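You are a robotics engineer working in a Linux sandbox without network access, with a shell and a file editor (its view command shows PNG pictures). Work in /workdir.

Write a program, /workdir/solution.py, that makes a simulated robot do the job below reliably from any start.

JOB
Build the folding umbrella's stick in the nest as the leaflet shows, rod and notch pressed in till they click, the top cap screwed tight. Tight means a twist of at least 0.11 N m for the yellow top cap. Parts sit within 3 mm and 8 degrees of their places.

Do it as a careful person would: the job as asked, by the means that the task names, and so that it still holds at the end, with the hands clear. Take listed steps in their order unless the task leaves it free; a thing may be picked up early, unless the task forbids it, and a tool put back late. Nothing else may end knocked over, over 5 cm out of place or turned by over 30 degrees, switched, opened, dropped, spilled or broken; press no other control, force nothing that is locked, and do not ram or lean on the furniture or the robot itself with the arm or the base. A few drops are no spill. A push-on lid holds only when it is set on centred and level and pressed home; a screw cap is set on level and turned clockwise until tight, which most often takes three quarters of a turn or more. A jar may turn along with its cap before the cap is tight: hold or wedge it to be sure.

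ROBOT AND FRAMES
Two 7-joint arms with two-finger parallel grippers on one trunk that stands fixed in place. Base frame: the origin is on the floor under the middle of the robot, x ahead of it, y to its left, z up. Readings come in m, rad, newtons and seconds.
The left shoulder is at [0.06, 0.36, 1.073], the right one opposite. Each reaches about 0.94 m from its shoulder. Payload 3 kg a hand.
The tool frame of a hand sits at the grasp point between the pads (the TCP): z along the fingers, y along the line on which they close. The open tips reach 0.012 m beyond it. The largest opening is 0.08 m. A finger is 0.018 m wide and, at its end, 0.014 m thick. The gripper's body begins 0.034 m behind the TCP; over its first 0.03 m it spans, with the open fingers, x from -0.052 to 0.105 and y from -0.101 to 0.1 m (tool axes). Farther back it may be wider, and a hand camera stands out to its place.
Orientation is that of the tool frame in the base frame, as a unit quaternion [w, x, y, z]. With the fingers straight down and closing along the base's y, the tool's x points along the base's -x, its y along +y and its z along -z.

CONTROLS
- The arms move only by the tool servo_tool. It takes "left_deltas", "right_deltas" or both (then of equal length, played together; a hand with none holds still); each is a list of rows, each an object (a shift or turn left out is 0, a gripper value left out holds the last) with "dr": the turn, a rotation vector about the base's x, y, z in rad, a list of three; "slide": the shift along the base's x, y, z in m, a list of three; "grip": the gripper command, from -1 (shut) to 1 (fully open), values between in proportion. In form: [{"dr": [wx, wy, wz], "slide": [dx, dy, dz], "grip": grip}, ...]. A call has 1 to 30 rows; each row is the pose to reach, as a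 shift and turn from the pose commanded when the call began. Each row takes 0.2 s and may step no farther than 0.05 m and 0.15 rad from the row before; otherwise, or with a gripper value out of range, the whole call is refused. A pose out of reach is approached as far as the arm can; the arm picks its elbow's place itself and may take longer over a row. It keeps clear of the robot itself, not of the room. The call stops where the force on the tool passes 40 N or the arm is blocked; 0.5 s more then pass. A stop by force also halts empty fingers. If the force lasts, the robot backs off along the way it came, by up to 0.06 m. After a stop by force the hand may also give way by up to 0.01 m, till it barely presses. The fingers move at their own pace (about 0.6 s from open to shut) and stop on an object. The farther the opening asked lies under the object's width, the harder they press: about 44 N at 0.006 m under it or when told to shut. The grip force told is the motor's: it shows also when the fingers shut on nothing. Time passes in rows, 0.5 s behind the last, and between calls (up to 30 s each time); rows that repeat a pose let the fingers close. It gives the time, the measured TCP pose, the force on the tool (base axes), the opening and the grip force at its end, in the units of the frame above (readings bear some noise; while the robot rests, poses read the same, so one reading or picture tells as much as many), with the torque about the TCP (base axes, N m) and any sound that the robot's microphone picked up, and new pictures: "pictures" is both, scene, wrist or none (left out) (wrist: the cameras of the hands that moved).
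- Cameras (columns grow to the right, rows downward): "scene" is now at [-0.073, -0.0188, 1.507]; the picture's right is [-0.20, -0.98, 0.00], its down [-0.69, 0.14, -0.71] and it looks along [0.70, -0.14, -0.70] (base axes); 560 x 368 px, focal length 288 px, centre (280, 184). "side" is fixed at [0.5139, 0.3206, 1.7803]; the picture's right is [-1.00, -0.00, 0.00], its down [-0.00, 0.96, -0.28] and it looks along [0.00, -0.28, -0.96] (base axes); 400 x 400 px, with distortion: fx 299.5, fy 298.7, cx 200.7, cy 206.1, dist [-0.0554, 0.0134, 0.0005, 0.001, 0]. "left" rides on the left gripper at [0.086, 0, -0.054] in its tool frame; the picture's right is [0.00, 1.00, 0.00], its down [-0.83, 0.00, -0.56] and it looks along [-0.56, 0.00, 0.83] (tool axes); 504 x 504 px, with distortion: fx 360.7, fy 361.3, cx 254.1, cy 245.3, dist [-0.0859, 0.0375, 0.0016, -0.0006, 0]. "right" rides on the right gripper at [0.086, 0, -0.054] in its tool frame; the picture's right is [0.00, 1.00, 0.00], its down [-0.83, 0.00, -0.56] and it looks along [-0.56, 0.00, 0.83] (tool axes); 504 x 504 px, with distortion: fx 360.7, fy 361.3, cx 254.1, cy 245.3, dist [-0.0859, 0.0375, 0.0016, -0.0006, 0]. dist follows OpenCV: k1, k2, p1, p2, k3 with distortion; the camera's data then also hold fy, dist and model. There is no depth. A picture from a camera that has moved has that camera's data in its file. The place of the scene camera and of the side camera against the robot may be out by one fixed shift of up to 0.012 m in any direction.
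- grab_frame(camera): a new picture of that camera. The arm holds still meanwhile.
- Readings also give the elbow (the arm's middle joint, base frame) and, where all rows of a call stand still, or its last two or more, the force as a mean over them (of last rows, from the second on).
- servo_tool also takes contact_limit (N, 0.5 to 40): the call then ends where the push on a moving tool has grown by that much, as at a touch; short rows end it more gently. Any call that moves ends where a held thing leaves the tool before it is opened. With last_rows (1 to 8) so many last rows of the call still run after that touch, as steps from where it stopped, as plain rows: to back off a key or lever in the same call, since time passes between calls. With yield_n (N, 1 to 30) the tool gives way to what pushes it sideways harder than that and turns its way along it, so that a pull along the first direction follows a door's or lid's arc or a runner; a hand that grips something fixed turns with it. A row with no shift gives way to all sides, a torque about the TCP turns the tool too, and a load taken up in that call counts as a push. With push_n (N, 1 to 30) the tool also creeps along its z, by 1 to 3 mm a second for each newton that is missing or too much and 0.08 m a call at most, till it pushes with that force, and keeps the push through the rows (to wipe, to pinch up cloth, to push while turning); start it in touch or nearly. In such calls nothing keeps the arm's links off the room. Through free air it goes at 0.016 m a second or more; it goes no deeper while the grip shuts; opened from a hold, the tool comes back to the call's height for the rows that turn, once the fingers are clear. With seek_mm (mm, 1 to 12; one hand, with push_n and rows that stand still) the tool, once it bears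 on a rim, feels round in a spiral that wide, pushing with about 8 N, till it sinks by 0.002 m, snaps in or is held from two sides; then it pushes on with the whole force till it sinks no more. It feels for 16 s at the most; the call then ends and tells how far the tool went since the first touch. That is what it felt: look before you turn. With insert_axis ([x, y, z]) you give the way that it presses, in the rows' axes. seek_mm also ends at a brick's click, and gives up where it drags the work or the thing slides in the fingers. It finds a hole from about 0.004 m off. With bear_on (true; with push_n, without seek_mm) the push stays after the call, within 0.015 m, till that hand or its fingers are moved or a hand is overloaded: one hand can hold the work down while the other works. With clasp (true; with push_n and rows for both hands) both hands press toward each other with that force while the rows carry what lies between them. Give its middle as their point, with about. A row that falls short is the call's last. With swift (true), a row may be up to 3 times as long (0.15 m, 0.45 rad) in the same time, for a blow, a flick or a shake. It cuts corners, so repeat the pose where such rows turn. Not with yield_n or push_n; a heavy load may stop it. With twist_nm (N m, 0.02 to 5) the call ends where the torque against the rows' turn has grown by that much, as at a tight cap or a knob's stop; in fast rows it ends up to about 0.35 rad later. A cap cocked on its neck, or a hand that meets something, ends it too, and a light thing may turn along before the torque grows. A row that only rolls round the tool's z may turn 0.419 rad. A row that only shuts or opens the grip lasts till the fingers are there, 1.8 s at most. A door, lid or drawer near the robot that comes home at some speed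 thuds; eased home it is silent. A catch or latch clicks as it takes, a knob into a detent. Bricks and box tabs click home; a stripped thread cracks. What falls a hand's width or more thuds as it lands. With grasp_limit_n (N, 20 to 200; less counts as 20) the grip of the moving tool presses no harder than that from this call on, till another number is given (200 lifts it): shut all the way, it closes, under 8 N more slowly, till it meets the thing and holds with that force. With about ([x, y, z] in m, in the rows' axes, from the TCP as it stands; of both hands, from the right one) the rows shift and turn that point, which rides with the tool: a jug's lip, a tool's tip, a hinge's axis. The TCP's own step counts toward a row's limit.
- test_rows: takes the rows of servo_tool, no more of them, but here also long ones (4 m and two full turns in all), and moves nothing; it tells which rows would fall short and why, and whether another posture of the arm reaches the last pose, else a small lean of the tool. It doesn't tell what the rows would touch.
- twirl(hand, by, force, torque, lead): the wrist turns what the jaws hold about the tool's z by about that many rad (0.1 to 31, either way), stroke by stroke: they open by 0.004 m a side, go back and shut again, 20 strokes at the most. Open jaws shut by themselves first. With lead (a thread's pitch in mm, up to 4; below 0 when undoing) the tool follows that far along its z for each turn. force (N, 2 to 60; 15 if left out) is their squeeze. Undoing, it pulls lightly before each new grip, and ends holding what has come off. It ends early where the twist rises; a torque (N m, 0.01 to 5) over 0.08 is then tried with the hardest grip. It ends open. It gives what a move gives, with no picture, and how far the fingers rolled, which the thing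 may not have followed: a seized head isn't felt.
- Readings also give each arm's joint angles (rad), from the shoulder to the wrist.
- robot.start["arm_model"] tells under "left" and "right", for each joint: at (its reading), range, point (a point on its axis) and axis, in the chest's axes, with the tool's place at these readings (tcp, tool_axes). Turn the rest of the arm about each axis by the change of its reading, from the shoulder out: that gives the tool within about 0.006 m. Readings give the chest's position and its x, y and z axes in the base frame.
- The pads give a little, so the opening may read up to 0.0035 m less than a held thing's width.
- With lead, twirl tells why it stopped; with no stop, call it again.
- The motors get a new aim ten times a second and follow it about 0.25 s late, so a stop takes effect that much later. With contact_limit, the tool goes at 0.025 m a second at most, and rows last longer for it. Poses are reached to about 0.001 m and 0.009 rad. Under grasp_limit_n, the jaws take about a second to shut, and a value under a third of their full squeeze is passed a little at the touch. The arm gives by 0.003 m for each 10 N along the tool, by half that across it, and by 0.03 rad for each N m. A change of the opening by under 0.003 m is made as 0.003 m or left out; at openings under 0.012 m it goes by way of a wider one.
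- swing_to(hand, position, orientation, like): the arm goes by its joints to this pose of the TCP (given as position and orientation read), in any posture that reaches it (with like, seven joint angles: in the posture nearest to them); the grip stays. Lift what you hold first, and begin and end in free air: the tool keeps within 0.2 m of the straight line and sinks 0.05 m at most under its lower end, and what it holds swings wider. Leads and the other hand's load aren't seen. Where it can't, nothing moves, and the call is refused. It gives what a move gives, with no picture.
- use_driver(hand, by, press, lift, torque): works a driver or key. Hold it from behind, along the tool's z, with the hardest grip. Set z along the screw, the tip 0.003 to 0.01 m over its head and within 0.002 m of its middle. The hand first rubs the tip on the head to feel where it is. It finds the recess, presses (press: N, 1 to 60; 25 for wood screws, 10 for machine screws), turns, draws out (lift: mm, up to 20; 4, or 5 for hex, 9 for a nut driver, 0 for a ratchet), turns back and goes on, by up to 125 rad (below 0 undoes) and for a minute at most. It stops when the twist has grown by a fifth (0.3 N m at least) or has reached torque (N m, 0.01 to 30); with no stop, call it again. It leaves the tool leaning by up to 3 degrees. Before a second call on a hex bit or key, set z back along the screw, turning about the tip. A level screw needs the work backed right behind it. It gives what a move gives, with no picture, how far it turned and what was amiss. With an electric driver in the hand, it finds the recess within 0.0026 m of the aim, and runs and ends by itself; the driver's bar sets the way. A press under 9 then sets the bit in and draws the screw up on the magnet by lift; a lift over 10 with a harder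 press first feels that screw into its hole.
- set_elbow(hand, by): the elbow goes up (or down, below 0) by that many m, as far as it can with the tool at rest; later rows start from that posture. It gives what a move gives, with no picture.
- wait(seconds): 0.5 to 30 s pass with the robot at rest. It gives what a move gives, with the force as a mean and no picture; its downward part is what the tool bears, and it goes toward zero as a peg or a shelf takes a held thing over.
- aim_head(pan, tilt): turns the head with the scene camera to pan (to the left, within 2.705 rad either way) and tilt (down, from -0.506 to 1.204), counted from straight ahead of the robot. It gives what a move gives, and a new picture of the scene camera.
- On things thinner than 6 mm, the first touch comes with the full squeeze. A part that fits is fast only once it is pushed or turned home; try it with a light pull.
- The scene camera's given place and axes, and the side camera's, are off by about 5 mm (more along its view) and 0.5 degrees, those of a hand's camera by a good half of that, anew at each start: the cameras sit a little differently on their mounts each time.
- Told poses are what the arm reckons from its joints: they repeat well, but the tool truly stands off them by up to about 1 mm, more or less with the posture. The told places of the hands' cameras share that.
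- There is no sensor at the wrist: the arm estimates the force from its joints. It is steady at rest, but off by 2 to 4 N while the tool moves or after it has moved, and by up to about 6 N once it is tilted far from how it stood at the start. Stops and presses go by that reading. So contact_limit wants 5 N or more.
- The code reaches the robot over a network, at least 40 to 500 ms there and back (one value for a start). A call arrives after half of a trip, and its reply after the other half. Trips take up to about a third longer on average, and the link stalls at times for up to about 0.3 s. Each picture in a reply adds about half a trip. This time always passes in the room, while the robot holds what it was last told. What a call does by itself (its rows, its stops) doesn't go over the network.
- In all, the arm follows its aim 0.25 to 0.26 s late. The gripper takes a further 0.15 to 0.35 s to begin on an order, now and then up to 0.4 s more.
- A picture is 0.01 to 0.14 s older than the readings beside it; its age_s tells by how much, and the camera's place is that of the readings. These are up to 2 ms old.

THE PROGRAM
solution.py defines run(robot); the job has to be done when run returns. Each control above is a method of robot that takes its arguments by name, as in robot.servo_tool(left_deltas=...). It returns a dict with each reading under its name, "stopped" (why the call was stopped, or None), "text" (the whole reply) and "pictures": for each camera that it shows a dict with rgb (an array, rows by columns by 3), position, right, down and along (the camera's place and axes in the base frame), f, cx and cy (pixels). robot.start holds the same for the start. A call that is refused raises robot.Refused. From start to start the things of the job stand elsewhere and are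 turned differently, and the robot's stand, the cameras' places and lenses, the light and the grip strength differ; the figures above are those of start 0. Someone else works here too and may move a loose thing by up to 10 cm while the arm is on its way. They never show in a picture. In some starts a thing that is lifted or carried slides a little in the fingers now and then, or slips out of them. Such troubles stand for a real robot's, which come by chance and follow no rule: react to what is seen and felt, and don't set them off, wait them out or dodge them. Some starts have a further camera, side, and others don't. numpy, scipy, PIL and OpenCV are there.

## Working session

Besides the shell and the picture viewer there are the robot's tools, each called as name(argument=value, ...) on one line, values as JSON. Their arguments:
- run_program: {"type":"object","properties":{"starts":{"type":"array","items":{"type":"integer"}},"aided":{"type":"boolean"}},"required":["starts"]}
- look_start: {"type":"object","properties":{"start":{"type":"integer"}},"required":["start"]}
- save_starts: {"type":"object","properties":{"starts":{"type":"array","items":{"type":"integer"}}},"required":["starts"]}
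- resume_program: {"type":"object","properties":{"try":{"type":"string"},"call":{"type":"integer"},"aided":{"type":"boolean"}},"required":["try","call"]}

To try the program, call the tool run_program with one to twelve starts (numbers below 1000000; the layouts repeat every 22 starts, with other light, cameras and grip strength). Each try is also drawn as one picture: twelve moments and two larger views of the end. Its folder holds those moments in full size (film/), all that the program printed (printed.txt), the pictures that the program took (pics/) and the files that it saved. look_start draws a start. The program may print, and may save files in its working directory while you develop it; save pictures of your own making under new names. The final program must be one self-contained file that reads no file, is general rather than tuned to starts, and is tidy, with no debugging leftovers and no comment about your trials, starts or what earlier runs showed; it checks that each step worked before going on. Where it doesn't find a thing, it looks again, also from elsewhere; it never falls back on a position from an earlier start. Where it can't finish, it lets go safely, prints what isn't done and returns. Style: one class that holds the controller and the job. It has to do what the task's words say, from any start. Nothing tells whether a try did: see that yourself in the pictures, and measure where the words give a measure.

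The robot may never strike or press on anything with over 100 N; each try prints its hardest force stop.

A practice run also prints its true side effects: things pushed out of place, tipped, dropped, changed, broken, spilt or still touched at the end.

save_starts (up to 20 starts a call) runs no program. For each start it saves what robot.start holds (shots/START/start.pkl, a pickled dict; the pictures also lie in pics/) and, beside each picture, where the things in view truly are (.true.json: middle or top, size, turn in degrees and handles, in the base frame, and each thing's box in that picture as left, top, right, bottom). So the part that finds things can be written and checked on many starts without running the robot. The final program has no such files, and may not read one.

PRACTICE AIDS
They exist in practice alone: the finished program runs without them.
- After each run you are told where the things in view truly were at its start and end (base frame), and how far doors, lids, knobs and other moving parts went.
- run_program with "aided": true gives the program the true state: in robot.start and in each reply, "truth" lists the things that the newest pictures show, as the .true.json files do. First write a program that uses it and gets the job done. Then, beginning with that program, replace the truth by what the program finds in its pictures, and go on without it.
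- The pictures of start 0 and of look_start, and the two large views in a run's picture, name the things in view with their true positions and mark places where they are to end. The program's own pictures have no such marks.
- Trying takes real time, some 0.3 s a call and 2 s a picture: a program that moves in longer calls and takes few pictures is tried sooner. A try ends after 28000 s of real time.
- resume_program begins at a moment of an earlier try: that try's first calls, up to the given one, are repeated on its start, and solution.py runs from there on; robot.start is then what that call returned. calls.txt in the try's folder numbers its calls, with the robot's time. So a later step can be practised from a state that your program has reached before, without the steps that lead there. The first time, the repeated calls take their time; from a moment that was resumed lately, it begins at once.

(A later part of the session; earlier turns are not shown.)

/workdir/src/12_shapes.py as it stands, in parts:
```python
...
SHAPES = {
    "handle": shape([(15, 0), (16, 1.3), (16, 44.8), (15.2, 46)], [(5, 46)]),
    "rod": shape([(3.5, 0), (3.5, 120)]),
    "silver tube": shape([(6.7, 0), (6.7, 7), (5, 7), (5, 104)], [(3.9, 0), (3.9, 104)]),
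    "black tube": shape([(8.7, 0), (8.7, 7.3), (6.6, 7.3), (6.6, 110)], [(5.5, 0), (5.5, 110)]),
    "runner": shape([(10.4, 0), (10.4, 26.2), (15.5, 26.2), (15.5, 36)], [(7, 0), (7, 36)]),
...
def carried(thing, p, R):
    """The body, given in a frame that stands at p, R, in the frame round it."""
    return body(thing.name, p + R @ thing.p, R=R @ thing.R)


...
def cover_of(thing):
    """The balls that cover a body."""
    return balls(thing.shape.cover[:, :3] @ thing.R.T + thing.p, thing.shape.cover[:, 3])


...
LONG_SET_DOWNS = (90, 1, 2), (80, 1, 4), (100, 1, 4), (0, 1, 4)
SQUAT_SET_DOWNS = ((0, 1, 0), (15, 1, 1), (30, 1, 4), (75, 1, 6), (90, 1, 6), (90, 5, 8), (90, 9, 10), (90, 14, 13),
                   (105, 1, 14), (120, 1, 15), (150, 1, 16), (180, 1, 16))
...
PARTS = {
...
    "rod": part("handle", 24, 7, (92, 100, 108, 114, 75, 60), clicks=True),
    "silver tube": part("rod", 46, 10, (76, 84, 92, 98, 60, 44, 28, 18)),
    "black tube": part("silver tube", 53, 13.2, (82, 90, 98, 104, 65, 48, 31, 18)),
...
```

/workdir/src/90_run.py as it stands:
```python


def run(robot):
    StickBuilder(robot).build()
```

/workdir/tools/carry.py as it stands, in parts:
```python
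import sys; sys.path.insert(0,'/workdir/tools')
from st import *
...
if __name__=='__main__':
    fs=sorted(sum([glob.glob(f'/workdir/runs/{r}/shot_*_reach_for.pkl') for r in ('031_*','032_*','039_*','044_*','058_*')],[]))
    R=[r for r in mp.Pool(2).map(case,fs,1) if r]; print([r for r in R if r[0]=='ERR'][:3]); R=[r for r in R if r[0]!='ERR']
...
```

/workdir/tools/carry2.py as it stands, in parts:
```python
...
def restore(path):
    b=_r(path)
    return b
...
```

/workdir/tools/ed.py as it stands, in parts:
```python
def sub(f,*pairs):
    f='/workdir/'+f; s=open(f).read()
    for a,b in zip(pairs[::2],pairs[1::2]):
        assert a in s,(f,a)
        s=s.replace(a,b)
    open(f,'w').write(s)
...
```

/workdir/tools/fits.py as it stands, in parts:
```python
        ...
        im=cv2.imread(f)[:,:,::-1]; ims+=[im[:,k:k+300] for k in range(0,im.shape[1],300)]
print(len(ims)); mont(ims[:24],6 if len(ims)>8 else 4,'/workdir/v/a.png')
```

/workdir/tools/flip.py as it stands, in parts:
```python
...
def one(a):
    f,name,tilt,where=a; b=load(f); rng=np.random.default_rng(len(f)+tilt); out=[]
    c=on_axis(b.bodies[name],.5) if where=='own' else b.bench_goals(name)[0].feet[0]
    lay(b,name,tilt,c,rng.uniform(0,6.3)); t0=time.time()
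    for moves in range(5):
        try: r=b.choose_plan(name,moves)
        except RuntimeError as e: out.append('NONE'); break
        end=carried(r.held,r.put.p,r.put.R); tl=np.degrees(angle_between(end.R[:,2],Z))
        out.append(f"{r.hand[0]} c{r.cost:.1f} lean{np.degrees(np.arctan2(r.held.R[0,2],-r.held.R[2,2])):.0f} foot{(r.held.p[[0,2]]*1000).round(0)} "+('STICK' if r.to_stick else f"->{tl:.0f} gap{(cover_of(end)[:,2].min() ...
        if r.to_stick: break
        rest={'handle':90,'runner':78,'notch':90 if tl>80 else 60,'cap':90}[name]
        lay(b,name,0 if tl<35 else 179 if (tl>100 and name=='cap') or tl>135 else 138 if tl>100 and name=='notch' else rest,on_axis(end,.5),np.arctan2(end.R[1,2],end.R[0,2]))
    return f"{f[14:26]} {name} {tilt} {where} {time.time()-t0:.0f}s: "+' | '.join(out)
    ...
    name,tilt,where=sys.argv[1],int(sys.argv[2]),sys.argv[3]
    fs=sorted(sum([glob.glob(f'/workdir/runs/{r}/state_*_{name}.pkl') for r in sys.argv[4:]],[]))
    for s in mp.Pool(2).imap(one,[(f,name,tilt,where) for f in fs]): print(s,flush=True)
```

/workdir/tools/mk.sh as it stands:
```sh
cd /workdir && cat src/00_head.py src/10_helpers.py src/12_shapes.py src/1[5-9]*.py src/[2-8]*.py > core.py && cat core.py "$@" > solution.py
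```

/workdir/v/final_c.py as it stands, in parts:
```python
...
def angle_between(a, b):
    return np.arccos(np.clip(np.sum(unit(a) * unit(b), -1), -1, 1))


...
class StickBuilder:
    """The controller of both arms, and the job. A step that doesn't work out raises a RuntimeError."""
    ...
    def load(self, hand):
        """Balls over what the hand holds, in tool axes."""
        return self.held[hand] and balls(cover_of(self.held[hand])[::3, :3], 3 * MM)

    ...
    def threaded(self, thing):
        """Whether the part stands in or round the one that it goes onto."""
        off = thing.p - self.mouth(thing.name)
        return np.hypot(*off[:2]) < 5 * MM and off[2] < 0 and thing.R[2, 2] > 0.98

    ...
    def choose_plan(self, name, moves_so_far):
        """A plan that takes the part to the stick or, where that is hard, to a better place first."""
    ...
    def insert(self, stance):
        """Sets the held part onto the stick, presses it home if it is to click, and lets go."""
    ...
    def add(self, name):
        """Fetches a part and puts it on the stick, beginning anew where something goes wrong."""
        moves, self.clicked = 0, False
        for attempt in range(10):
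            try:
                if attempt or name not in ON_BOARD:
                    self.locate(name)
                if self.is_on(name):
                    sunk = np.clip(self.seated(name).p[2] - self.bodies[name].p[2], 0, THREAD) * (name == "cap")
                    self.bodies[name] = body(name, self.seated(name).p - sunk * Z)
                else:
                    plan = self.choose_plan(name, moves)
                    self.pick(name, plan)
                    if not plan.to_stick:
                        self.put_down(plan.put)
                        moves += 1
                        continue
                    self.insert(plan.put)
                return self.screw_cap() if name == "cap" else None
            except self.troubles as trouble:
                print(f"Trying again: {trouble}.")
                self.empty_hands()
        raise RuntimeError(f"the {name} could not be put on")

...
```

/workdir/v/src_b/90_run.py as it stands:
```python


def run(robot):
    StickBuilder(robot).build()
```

run_program(starts=[59,0,10], aided=true)

```text
start 59: the program ran to its end; ended at 1519 s after 719 calls; force stops 0; side effects: none; picture: runs/061_start59/film.png
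truly, at the start (base frame, m): yellow handle middle [0.626, -0.292, 0.755], turned -13.0 degrees; silver tube middle [0.692, -0.155, 0.784], turned -91.0 degrees; black tube middle [0.691, -0.215, 0.787], turned -91.0 degrees; blue runner middle [0.698, -0.38, 0.738], turned 68.0 degrees; white rosette middle [0.613, -0.214, 0.744], turned -91.0 degrees; thin inner rod middle [0.693, -0.095, 0.792], turned -91.0 degrees; grey notch middle [0.743, -0.145, 0.736], turned 7.0 degrees; yellow top cap middle [0.691, -0.036, 0.731], turned -153.0 degrees; handle nest middle [0.67, 0.03, 0.736], turned -90.0 degrees; stick leaflet middle [0.652, 0.366, 0.853], turned -91.0 degrees; stretcher middle [0.778, 0.189, 0.721], turned to 0.0 degrees (shut 0.0, open 165.0); stretcher middle [0.796, 0.185, 0.721], turned to 0.0 degrees (shut 0.0, open 165.0); stretcher middle [0.812, 0.181, 0.721], turned to 0.0 degrees (shut 0.0, open 165.0); stretcher middle [0.83, 0.189, 0.721], turned to 0.0 degrees (shut 0.0, open 165.0); stick parts board middle [0.652, -0.184, 0.737], turned -91.0 degrees; stretcher middle [0.846, 0.185, 0.721], turned to 0.0 degrees (shut 0.0, open 165.0)
truly, at the end (base frame, m): yellow handle middle [0.626, -0.292, 0.755], turned -13.0 degrees; silver tube middle [0.692, -0.155, 0.784], turned -91.0 degrees; black tube middle [0.691, -0.215, 0.787], turned -91.0 degrees; blue runner middle [0.539, -0.015, 0.738], turned 29.0 degrees; white rosette middle [0.613, -0.214, 0.744], turned -91.0 degrees; thin inner rod middle [0.693, -0.095, 0.792], turned -91.0 degrees; grey notch middle [0.743, -0.145, 0.736], turned 7.0 degrees; yellow top cap middle [0.582, 0.048, 0.729], turned 153.0 degrees; stick leaflet middle [0.652, 0.366, 0.853], turned -91.0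 degrees
truly, parts that move: stretcher turns from 0 (shut) to 165 (open) degrees: 0 at the start, 0 to 0 on the way, 0 at the end; stretcher turns from 0 (shut) to 165 (open) degrees: 0 at the start, 0 to 0 on the way, 0 at the end; stretcher turns from 0 (shut) to 165 (open) degrees: 0 at the start, 0 to 0 on the way, 0 at the end; stretcher turns from 0 (shut) to 165 (open) degrees: 0 at the start, 0 to 0 on the way, 0 at the end; stretcher turns from 0 (shut) to 165 (open) degrees: 0 at the start, 0 to 0 on the way, 0 at the end; stretcher turns from 0 (shut) to 165 (open) degrees: 0 at the start, 0 to 0 on the way, 0 at the end; handle of the blue end nippers turns from 0 (shut) to 15 (open) degrees: 15 at the start, 15 to 15 on the way, 15 at the end; long tie wire turns from -130 (shut) to 130 (open) degrees: 0 at the start, 0 to 0 on the way, 0 at the end
cap after None true tilt 130 seen 129 [ 0.69 -0.04  0.73]
cap after 75/gap 1 true tilt 180 seen 179 [0.57 0.07 0.73]
cap after 90/gap 9 true tilt 0 seen 0 [0.54 0.06 0.73]
cap after 75/gap 1 true tilt 180 seen 179 [0.55 0.03 0.73]
cap after 90/gap 9 true tilt 180 seen 178 [0.58 0.05 0.73]
cap after 90/gap 9 true tilt 90 seen 89 [0.56 0.05 0.73]
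cap after 165/gap 1 true tilt 180 seen 179 [ 0.55 -0.01  0.73]
cap after 90/gap 9 true tilt 90 seen 89 [0.56 0.05 0.73]
cap after 165/gap 1 true tilt 180 seen 179 [ 0.55 -0.01  0.73]
cap after 90/gap 9 true tilt 90 seen 89 [0.56 0.05 0.73]
cap after 165/gap 1 true tilt 180 seen 179 [ 0.55 -0.01  0.73]
runner after None true tilt 0 seen 0 [ 0.7  -0.38  0.74]
runner after 75/gap 1 true tilt 78 seen 78 [ 0.54 -0.01  0.73]
runner after 150/gap 1 true tilt 180 seen 179 [ 0.54 -0.02  0.74]
runner after 90/gap 5 true tilt 79 seen 80 [ 0.54 -0.02  0.73]
runner after 165/gap 1 true tilt 180 seen 179 [ 0.54 -0.02  0.74]
runner after 90/gap 5 true tilt 79 seen 79 [ 0.54 -0.02  0.73]

start 0: the program ran to its end; ended at 1242 s after 611 calls; force stops 0; side effects: none; picture: runs/061_start0/film.png
truly, at the start (base frame, m): yellow handle middle [0.574, -0.312, 0.743], turned 70.0 degrees; silver tube middle [0.76, -0.156, 0.784], turned -95.0 degrees; black tube middle [0.754, -0.215, 0.787], turned -95.0 degrees; blue runner middle [0.692, -0.278, 0.75], turned -107.0 degrees; white rosette middle [0.677, -0.209, 0.744], turned -95.0 degrees; thin inner rod middle [0.765, -0.096, 0.792], turned -95.0 degrees; grey notch middle [0.729, -0.353, 0.735], turned -63.0 degrees; yellow top cap middle [0.563, -0.159, 0.728], turned 45.0 degrees; handle nest middle [0.72, 0.03, 0.736], turned -90.0 degrees; stick leaflet middle [0.689, 0.355, 0.853], turned -84.0 degrees; stick parts board middle [0.717, -0.182, 0.737], turned -95.0 degrees; stretcher middle [0.828, 0.189, 0.721], turned to 0.0 degrees (shut 0.0, open 165.0)
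truly, at the end (base frame, m): yellow handle middle [0.574, -0.312, 0.743], turned 70.0 degrees; silver tube middle [0.76, -0.156, 0.784], turned -95.0 degrees; black tube middle [0.754, -0.215, 0.787], turned -95.0 degrees; blue runner middle [0.588, -0.097, 0.738], turned -164.0 degrees; white rosette middle [0.677, -0.209, 0.744], turned -95.0 degrees; thin inner rod middle [0.765, -0.096, 0.792], turned -95.0 degrees; grey notch middle [0.729, -0.353, 0.735], turned -63.0 degrees; yellow top cap middle [0.595, 0.0, 0.729], turned -20.0 degrees; stick leaflet middle [0.689, 0.355, 0.853], turned -84.0 degrees
truly, parts that move: stretcher turns from 0 (shut) to 165 (open) degrees: 0 at the start, 0 to 0 on the way, 0 at the end; stretcher turns from 0 (shut) to 165 (open) degrees: 0 at the start, 0 to 0 on the way, 0 at the end; stretcher turns from 0 (shut) to 165 (open) degrees: 0 at the start, 0 to 0 on the way, 0 at the end; stretcher turns from 0 (shut) to 165 (open) degrees: 0 at the start, 0 to 0 on the way, 0 at the end; stretcher turns from 0 (shut) to 165 (open) degrees: 0 at the start, 0 to 0 on the way, 0 at the end; handle of the blue end nippers turns from 0 (shut) to 15 (open) degrees: 15 at the start, 15 to 15 on the way, 15 at the end; spare end of the long tie wire turns from -130 (shut) to 130 (open) degrees: 0 at the start, 0 to 0 on the way, 0 at the end; spare end of the long tie wire turns from -130 (shut) to 130 (open) degrees: 0 at the start, 0 to 0 on the way, 0 at the end
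cap after None true tilt 0 seen 0 [ 0.61 -0.19  0.73]
cap after 75/gap 1 true tilt 180 seen 179 [ 0.6  -0.04  0.73]
cap after 90/gap 9 true tilt 90 seen 90 [ 0.6  -0.02  0.73]
cap after 165/gap 1 true tilt 180 seen 179 [ 0.59 -0.02  0.73]
cap after 90/gap 9 true tilt 180 seen 180 [ 0.59 -0.    0.73]
cap after 90/gap 9 true tilt 0 seen 0 [ 0.6  -0.04  0.73]
cap after 75/gap 1 true tilt 180 seen 179 [ 0.6  -0.04  0.73]
cap after 90/gap 9 true tilt 90 seen 90 [ 0.6  -0.02  0.73]
cap after 165/gap 1 true tilt 180 seen 179 [ 0.59 -0.02  0.73]
cap after 90/gap 9 true tilt 90 seen 90 [ 0.6  -0.02  0.73]
cap after 165/gap 1 true tilt 180 seen 179 [ 0.6  -0.02  0.73]
runner after None true tilt 0 seen 0 [ 0.69 -0.28  0.75]
runner after 75/gap 1 true tilt 78 seen 78 [ 0.58 -0.09  0.73]
runner after 150/gap 1 true tilt 180 seen 180 [ 0.57 -0.09  0.74]
runner after 90/gap 5 true tilt 78 seen 78 [ 0.59 -0.1   0.73]
runner after 150/gap 1 true tilt 180 seen 180 [ 0.59 -0.11  0.74]
runner after 90/gap 5 true tilt 78 seen 79 [ 0.59 -0.1   0.73]

start 10: the program ran to its end; ended at 1203 s after 597 calls; force stops 0; side effects: none; picture: runs/061_start10/film.png
truly, at the start (base frame, m): yellow handle middle [0.621, -0.2, 0.743], turned 104.0 degrees; silver tube middle [0.803, -0.129, 0.784], turned -86.0 degrees; black tube middle [0.807, -0.189, 0.787], turned -86.0 degrees; blue runner middle [0.791, -0.307, 0.738], turned -143.0 degrees; white rosette middle [0.729, -0.194, 0.744], turned -86.0 degrees; thin inner rod middle [0.8, -0.069, 0.792], turned -86.0 degrees; grey notch middle [0.665, -0.096, 0.735], turned 32.0 degrees; yellow top cap middle [0.692, -0.302, 0.728], turned 79.0 degrees; handle nest middle [0.77, 0.08, 0.736], turned -90.0 degrees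; stick parts board middle [0.765, -0.161, 0.737], turned -86.0 degrees
truly, at the end (base frame, m): yellow handle middle [0.621, -0.2, 0.743], turned 104.0 degrees; silver tube middle [0.803, -0.129, 0.784], turned -86.0 degrees; black tube middle [0.807, -0.189, 0.787], turned -86.0 degrees; blue runner middle [0.631, 0.031, 0.738], turned 139.0 degrees; white rosette middle [0.729, -0.194, 0.744], turned -86.0 degrees; thin inner rod middle [0.8, -0.069, 0.792], turned -86.0 degrees; grey notch middle [0.665, -0.096, 0.735], turned 32.0 degrees; yellow top cap middle [0.636, 0.103, 0.733], turned 0.0 degrees; stick leaflet middle [0.737, 0.404, 0.853], turned -92.0 degrees
truly, parts that move: stretcher turns from 0 (shut) to 165 (open) degrees: 0 at the start, 0 to 0 on the way, 0 at the end; stretcher turns from 0 (shut) to 165 (open) degrees: 0 at the start, 0 to 0 on the way, 0 at the end; stretcher turns from 0 (shut) to 165 (open) degrees: 0 at the start, 0 to 0 on the way, 0 at the end; handle of the blue end nippers turns from 0 (shut) to 15 (open) degrees: 15 at the start, 15 to 15 on the way, 15 at the end; spare end of the long tie wire turns from -130 (shut) to 130 (open) degrees: 0 at the start, 0 to 0 on the way, 0 at the end; spare end of the long tie wire turns from -130 (shut) to 130 (open) degrees: 0 at the start, 0 to 0 on the way, 0 at the end; spare end of the long tie wire turns from -130 (shut) to 130 (open) degrees: 0 at the start, 0 to 0 on the way, 0 at the end; stretcher turns from 0 (shut) to 165 (open) degrees: 0 at the start, 0 to 0 on the way, 0 at the end
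cap after None true tilt 0 seen 0 [ 0.69 -0.3   0.73]
cap after 75/gap 1 true tilt 180 seen 179 [0.65 0.04 0.73]
cap after 90/gap 9 true tilt 90 seen 90 [0.64 0.1  0.73]
cap after 165/gap 1 true tilt 180 seen 179 [0.64 0.1  0.73]
cap after 90/gap 9 true tilt 90 seen 90 [0.64 0.1  0.73]
cap after 165/gap 1 true tilt 180 seen 179 [0.64 0.1  0.73]
cap after 90/gap 9 true tilt 90 seen 90 [0.63 0.1  0.73]
cap after 165/gap 1 true tilt 180 seen 179 [0.64 0.1  0.73]
cap after 90/gap 9 true tilt 180 seen 179 [0.64 0.12 0.73]
cap after 90/gap 9 true tilt 90 seen 90 [0.64 0.1  0.73]
cap after 165/gap 1 true tilt 180 seen 179 [0.64 0.1  0.73]
runner after None true tilt 0 seen 0 [ 0.79 -0.31  0.74]
runner after 75/gap 1 true tilt 78 seen 78 [0.63 0.03 0.73]
runner after 135/gap 1 true tilt 180 seen 180 [0.63 0.02 0.74]
runner after 90/gap 5 true tilt 78 seen 79 [0.63 0.03 0.73]
runner after 150/gap 1 true tilt 180 seen 179 [0.63 0.03 0.74]
runner after 90/gap 5 true tilt 78 seen 78 [0.63 0.02 0.73]
```

```bash
cd /workdir && python3 - <<'E'
import sys; sys.path.insert(0,'tools')
from ed import *
sub('src/12_shapes.py','(75, 1, 6), (90, 1, 6), (90, 5, 8)','(90, 1, 6), (75, 1, 7), (90, 5, 8)')
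sub('src/80_job.py','for attempt in range(10):','for attempt in range(14):')
E
sh tools/mk.sh src/90_run.py
export OMP_NUM_THREADS=1 OPENBLAS_NUM_THREADS=1
cat > /tmp/cmp.py <<'E'
import sys; sys.path.insert(0,'/workdir/tools'); sys.path.insert(0,'/workdir/v')
from carry import *
import final_c as old
def desc(b,name):
    b.random=np.random.default_rng(0)
    try: r=b.choose_plan(name,0)
    except RuntimeError: return 'NONE'
    end=carried(r.held,r.put.p,r.put.R); tl=np.degrees(angle_between(end.R[:,2],Z))
    return f"{r.hand[0]} c{r.cost:.1f} lean{np.degrees(np.arctan2(r.held.R[0,2],-r.held.R[2,2])):.0f} foot{(r.held.p[[0,2]]*1000).round(0)} "+('STICK' if r.to_stick else f"->{tl:.0f} gap{(cover_of(end)[:,2].min()-b.bench)*1000:.0f}")
def one(f):
    try:
        d=pickle.load(open(f,'rb')); S=sorted(glob.glob(os.path.dirname(f)+'/state_*')); S=[s for s in S if int(s.split('state_')[1][:3])<=int(f.split('shot_')[1][:3])][-1:] or S[:1]
        b=restore(S[0].split('/runs/')[1]); b.state.update(d['state']); b.arms=d['arms']; b.bench=d['bench']; b.bodies=d['bodies']; b.held=d['held']; b.first_views=[]
        for v in [*b.bodies.values(),*b.held.values()]:
            if v: v.shape=SHAPES[v.name]
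        name=next(n for n in PARTS if n not in b.done)
        if name not in b.bodies or name not in ('handle','runner','notch','cap') or (name=='cap' and b.threaded(b.bodies[name])): return None
        o=old.StickBuilder.__new__(old.StickBuilder); vars(o).update(vars(b))
        return f[14:-14],name,round(np.degrees(angle_between(b.bodies[name].R[:,2],Z))),desc(o,name),desc(b,name)
    except Exception as e: return f,repr(e),0,'','x'
fs=sorted(sum([glob.glob(f'/workdir/runs/{r}/shot_*_reach_for.pkl') for r in ('024_*','025_*','026_*','030_*','031_*','032_*','039_*','044_*')],[]))
n=0
for r in mp.Pool(2).imap(one,fs):
    if r:
        n+=1
        if r[3]!=r[4]: print(*r,sep=' | ',flush=True)
print(n,'compared')
E
timeout 570 python3 /tmp/cmp.py
```

```text
025_start1/shot_203 | runner | 78 | r c7.9 lean105 foot[-30.  -5.] ->75 gap1 | r c7.9 lean105 foot[-30.  -5.] ->90 gap1
025_start15/shot_245 | cap | 135 | l c11.8 lean-135 foot[3. 1.] ->105 gap1 | r c13.5 lean150 foot[-5.  6.] ->90 gap9
025_start3/shot_179 | notch | 139 | l c9.1 lean150 foot[-7. -9.] ->105 gap1 | l c11.2 lean150 foot[-11.  -3.] ->90 gap5
025_start6/shot_173 | notch | 179 | l c8.2 lean-135 foot[10. -6.] ->105 gap1 | r c9.9 lean150 foot[-12.  -6.] ->90 gap5
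```

```bash
cd /workdir && pkill -f /tmp/cmp.py; sh tools/mk.sh src/90_run.py && cp solution.py v/final_d.py && diff v/final_c.py solution.py; awk 'length>120' solution.py | wc -l; python3 -m pyflakes solution.py 2>&1 | head; python3 -c "import ast;ast.parse(open('solution.py').read())"; md5sum solution.py
```

```text
261a262,267
> # Ways to set a part down: its tilt in degrees, the gap under it in mm, and a price. The hand needs the
> # gap to lay an upside-down part on its side. From over 90 degrees a part may topple upside down.
> LONG_SET_DOWNS = (90, 1, 2), (80, 1, 4), (100, 1, 4), (0, 1, 4)
> SQUAT_SET_DOWNS = ((0, 1, 0), (15, 1, 1), (30, 1, 4), (90, 1, 6), (75, 1, 7), (90, 5, 8), (90, 9, 10), (90, 14, 13),
>                    (105, 1, 14), (120, 1, 15), (150, 1, 16), (180, 1, 16))
> LAST_RESORT = 14  # a plan that costs this much is taken only where a finer search finds no better one
279c285
<     "handle": part("nest", 0, 32, (30, 35, 39, 43), "yellow", 15, 32, hole=1),
---
>     "handle": part("nest", 0, 32, (30, 35, 39, 43, 22, 14), "yellow", 15, 32, hole=1),
283c289
<     "runner": part("black tube", 60, 31, (31, 34), "blue", 11, 27, let_go=100),
---
>     "runner": part("black tube", 60, 31, (31, 34, 26, 22), "blue", 11, 27, let_go=100),
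286c292
<     "cap": part("notch", 178.2, 24.8, (9.5, 12, 7, 14, 4), "yellow", 9, 16, hole=-1),
---
>     "cap": part("notch", 178.2, 24.8, (9.5, 12, 7, 14, 4, 0.5), "yellow", 9, 16, hole=-1),
1322,1323c1328
<         squat = (0, 0), (15, 1), (30, 4), (75, 6), (90, 6), (105, 7), (120, 9)
<         for tilt, price in ((90, 2), (80, 4), (100, 4), (0, 4)) if name in LONG else squat:
---
>         for tilt, gap, price in LONG_SET_DOWNS if name in LONG else SQUAT_SET_DOWNS:
1326c1331
<             height = MM - (axes[:, 2] @ SHAPES[name].cover[:, :3].T).min(1)
---
>             height = gap * MM - (axes[:, 2] @ SHAPES[name].cover[:, :3].T).min(1)
1341c1346
<             if min(direct.cost, detour.cost) < np.inf:
---
>             if min(direct.cost, detour.cost) < (LAST_RESORT if step > 5 else np.inf):
1651c1656
<         for attempt in range(10):
---
>         for attempt in range(14):
0
python3.13: No module named pyflakes
419e281f53bd065dde09a674aeca1bec  solution.py
```

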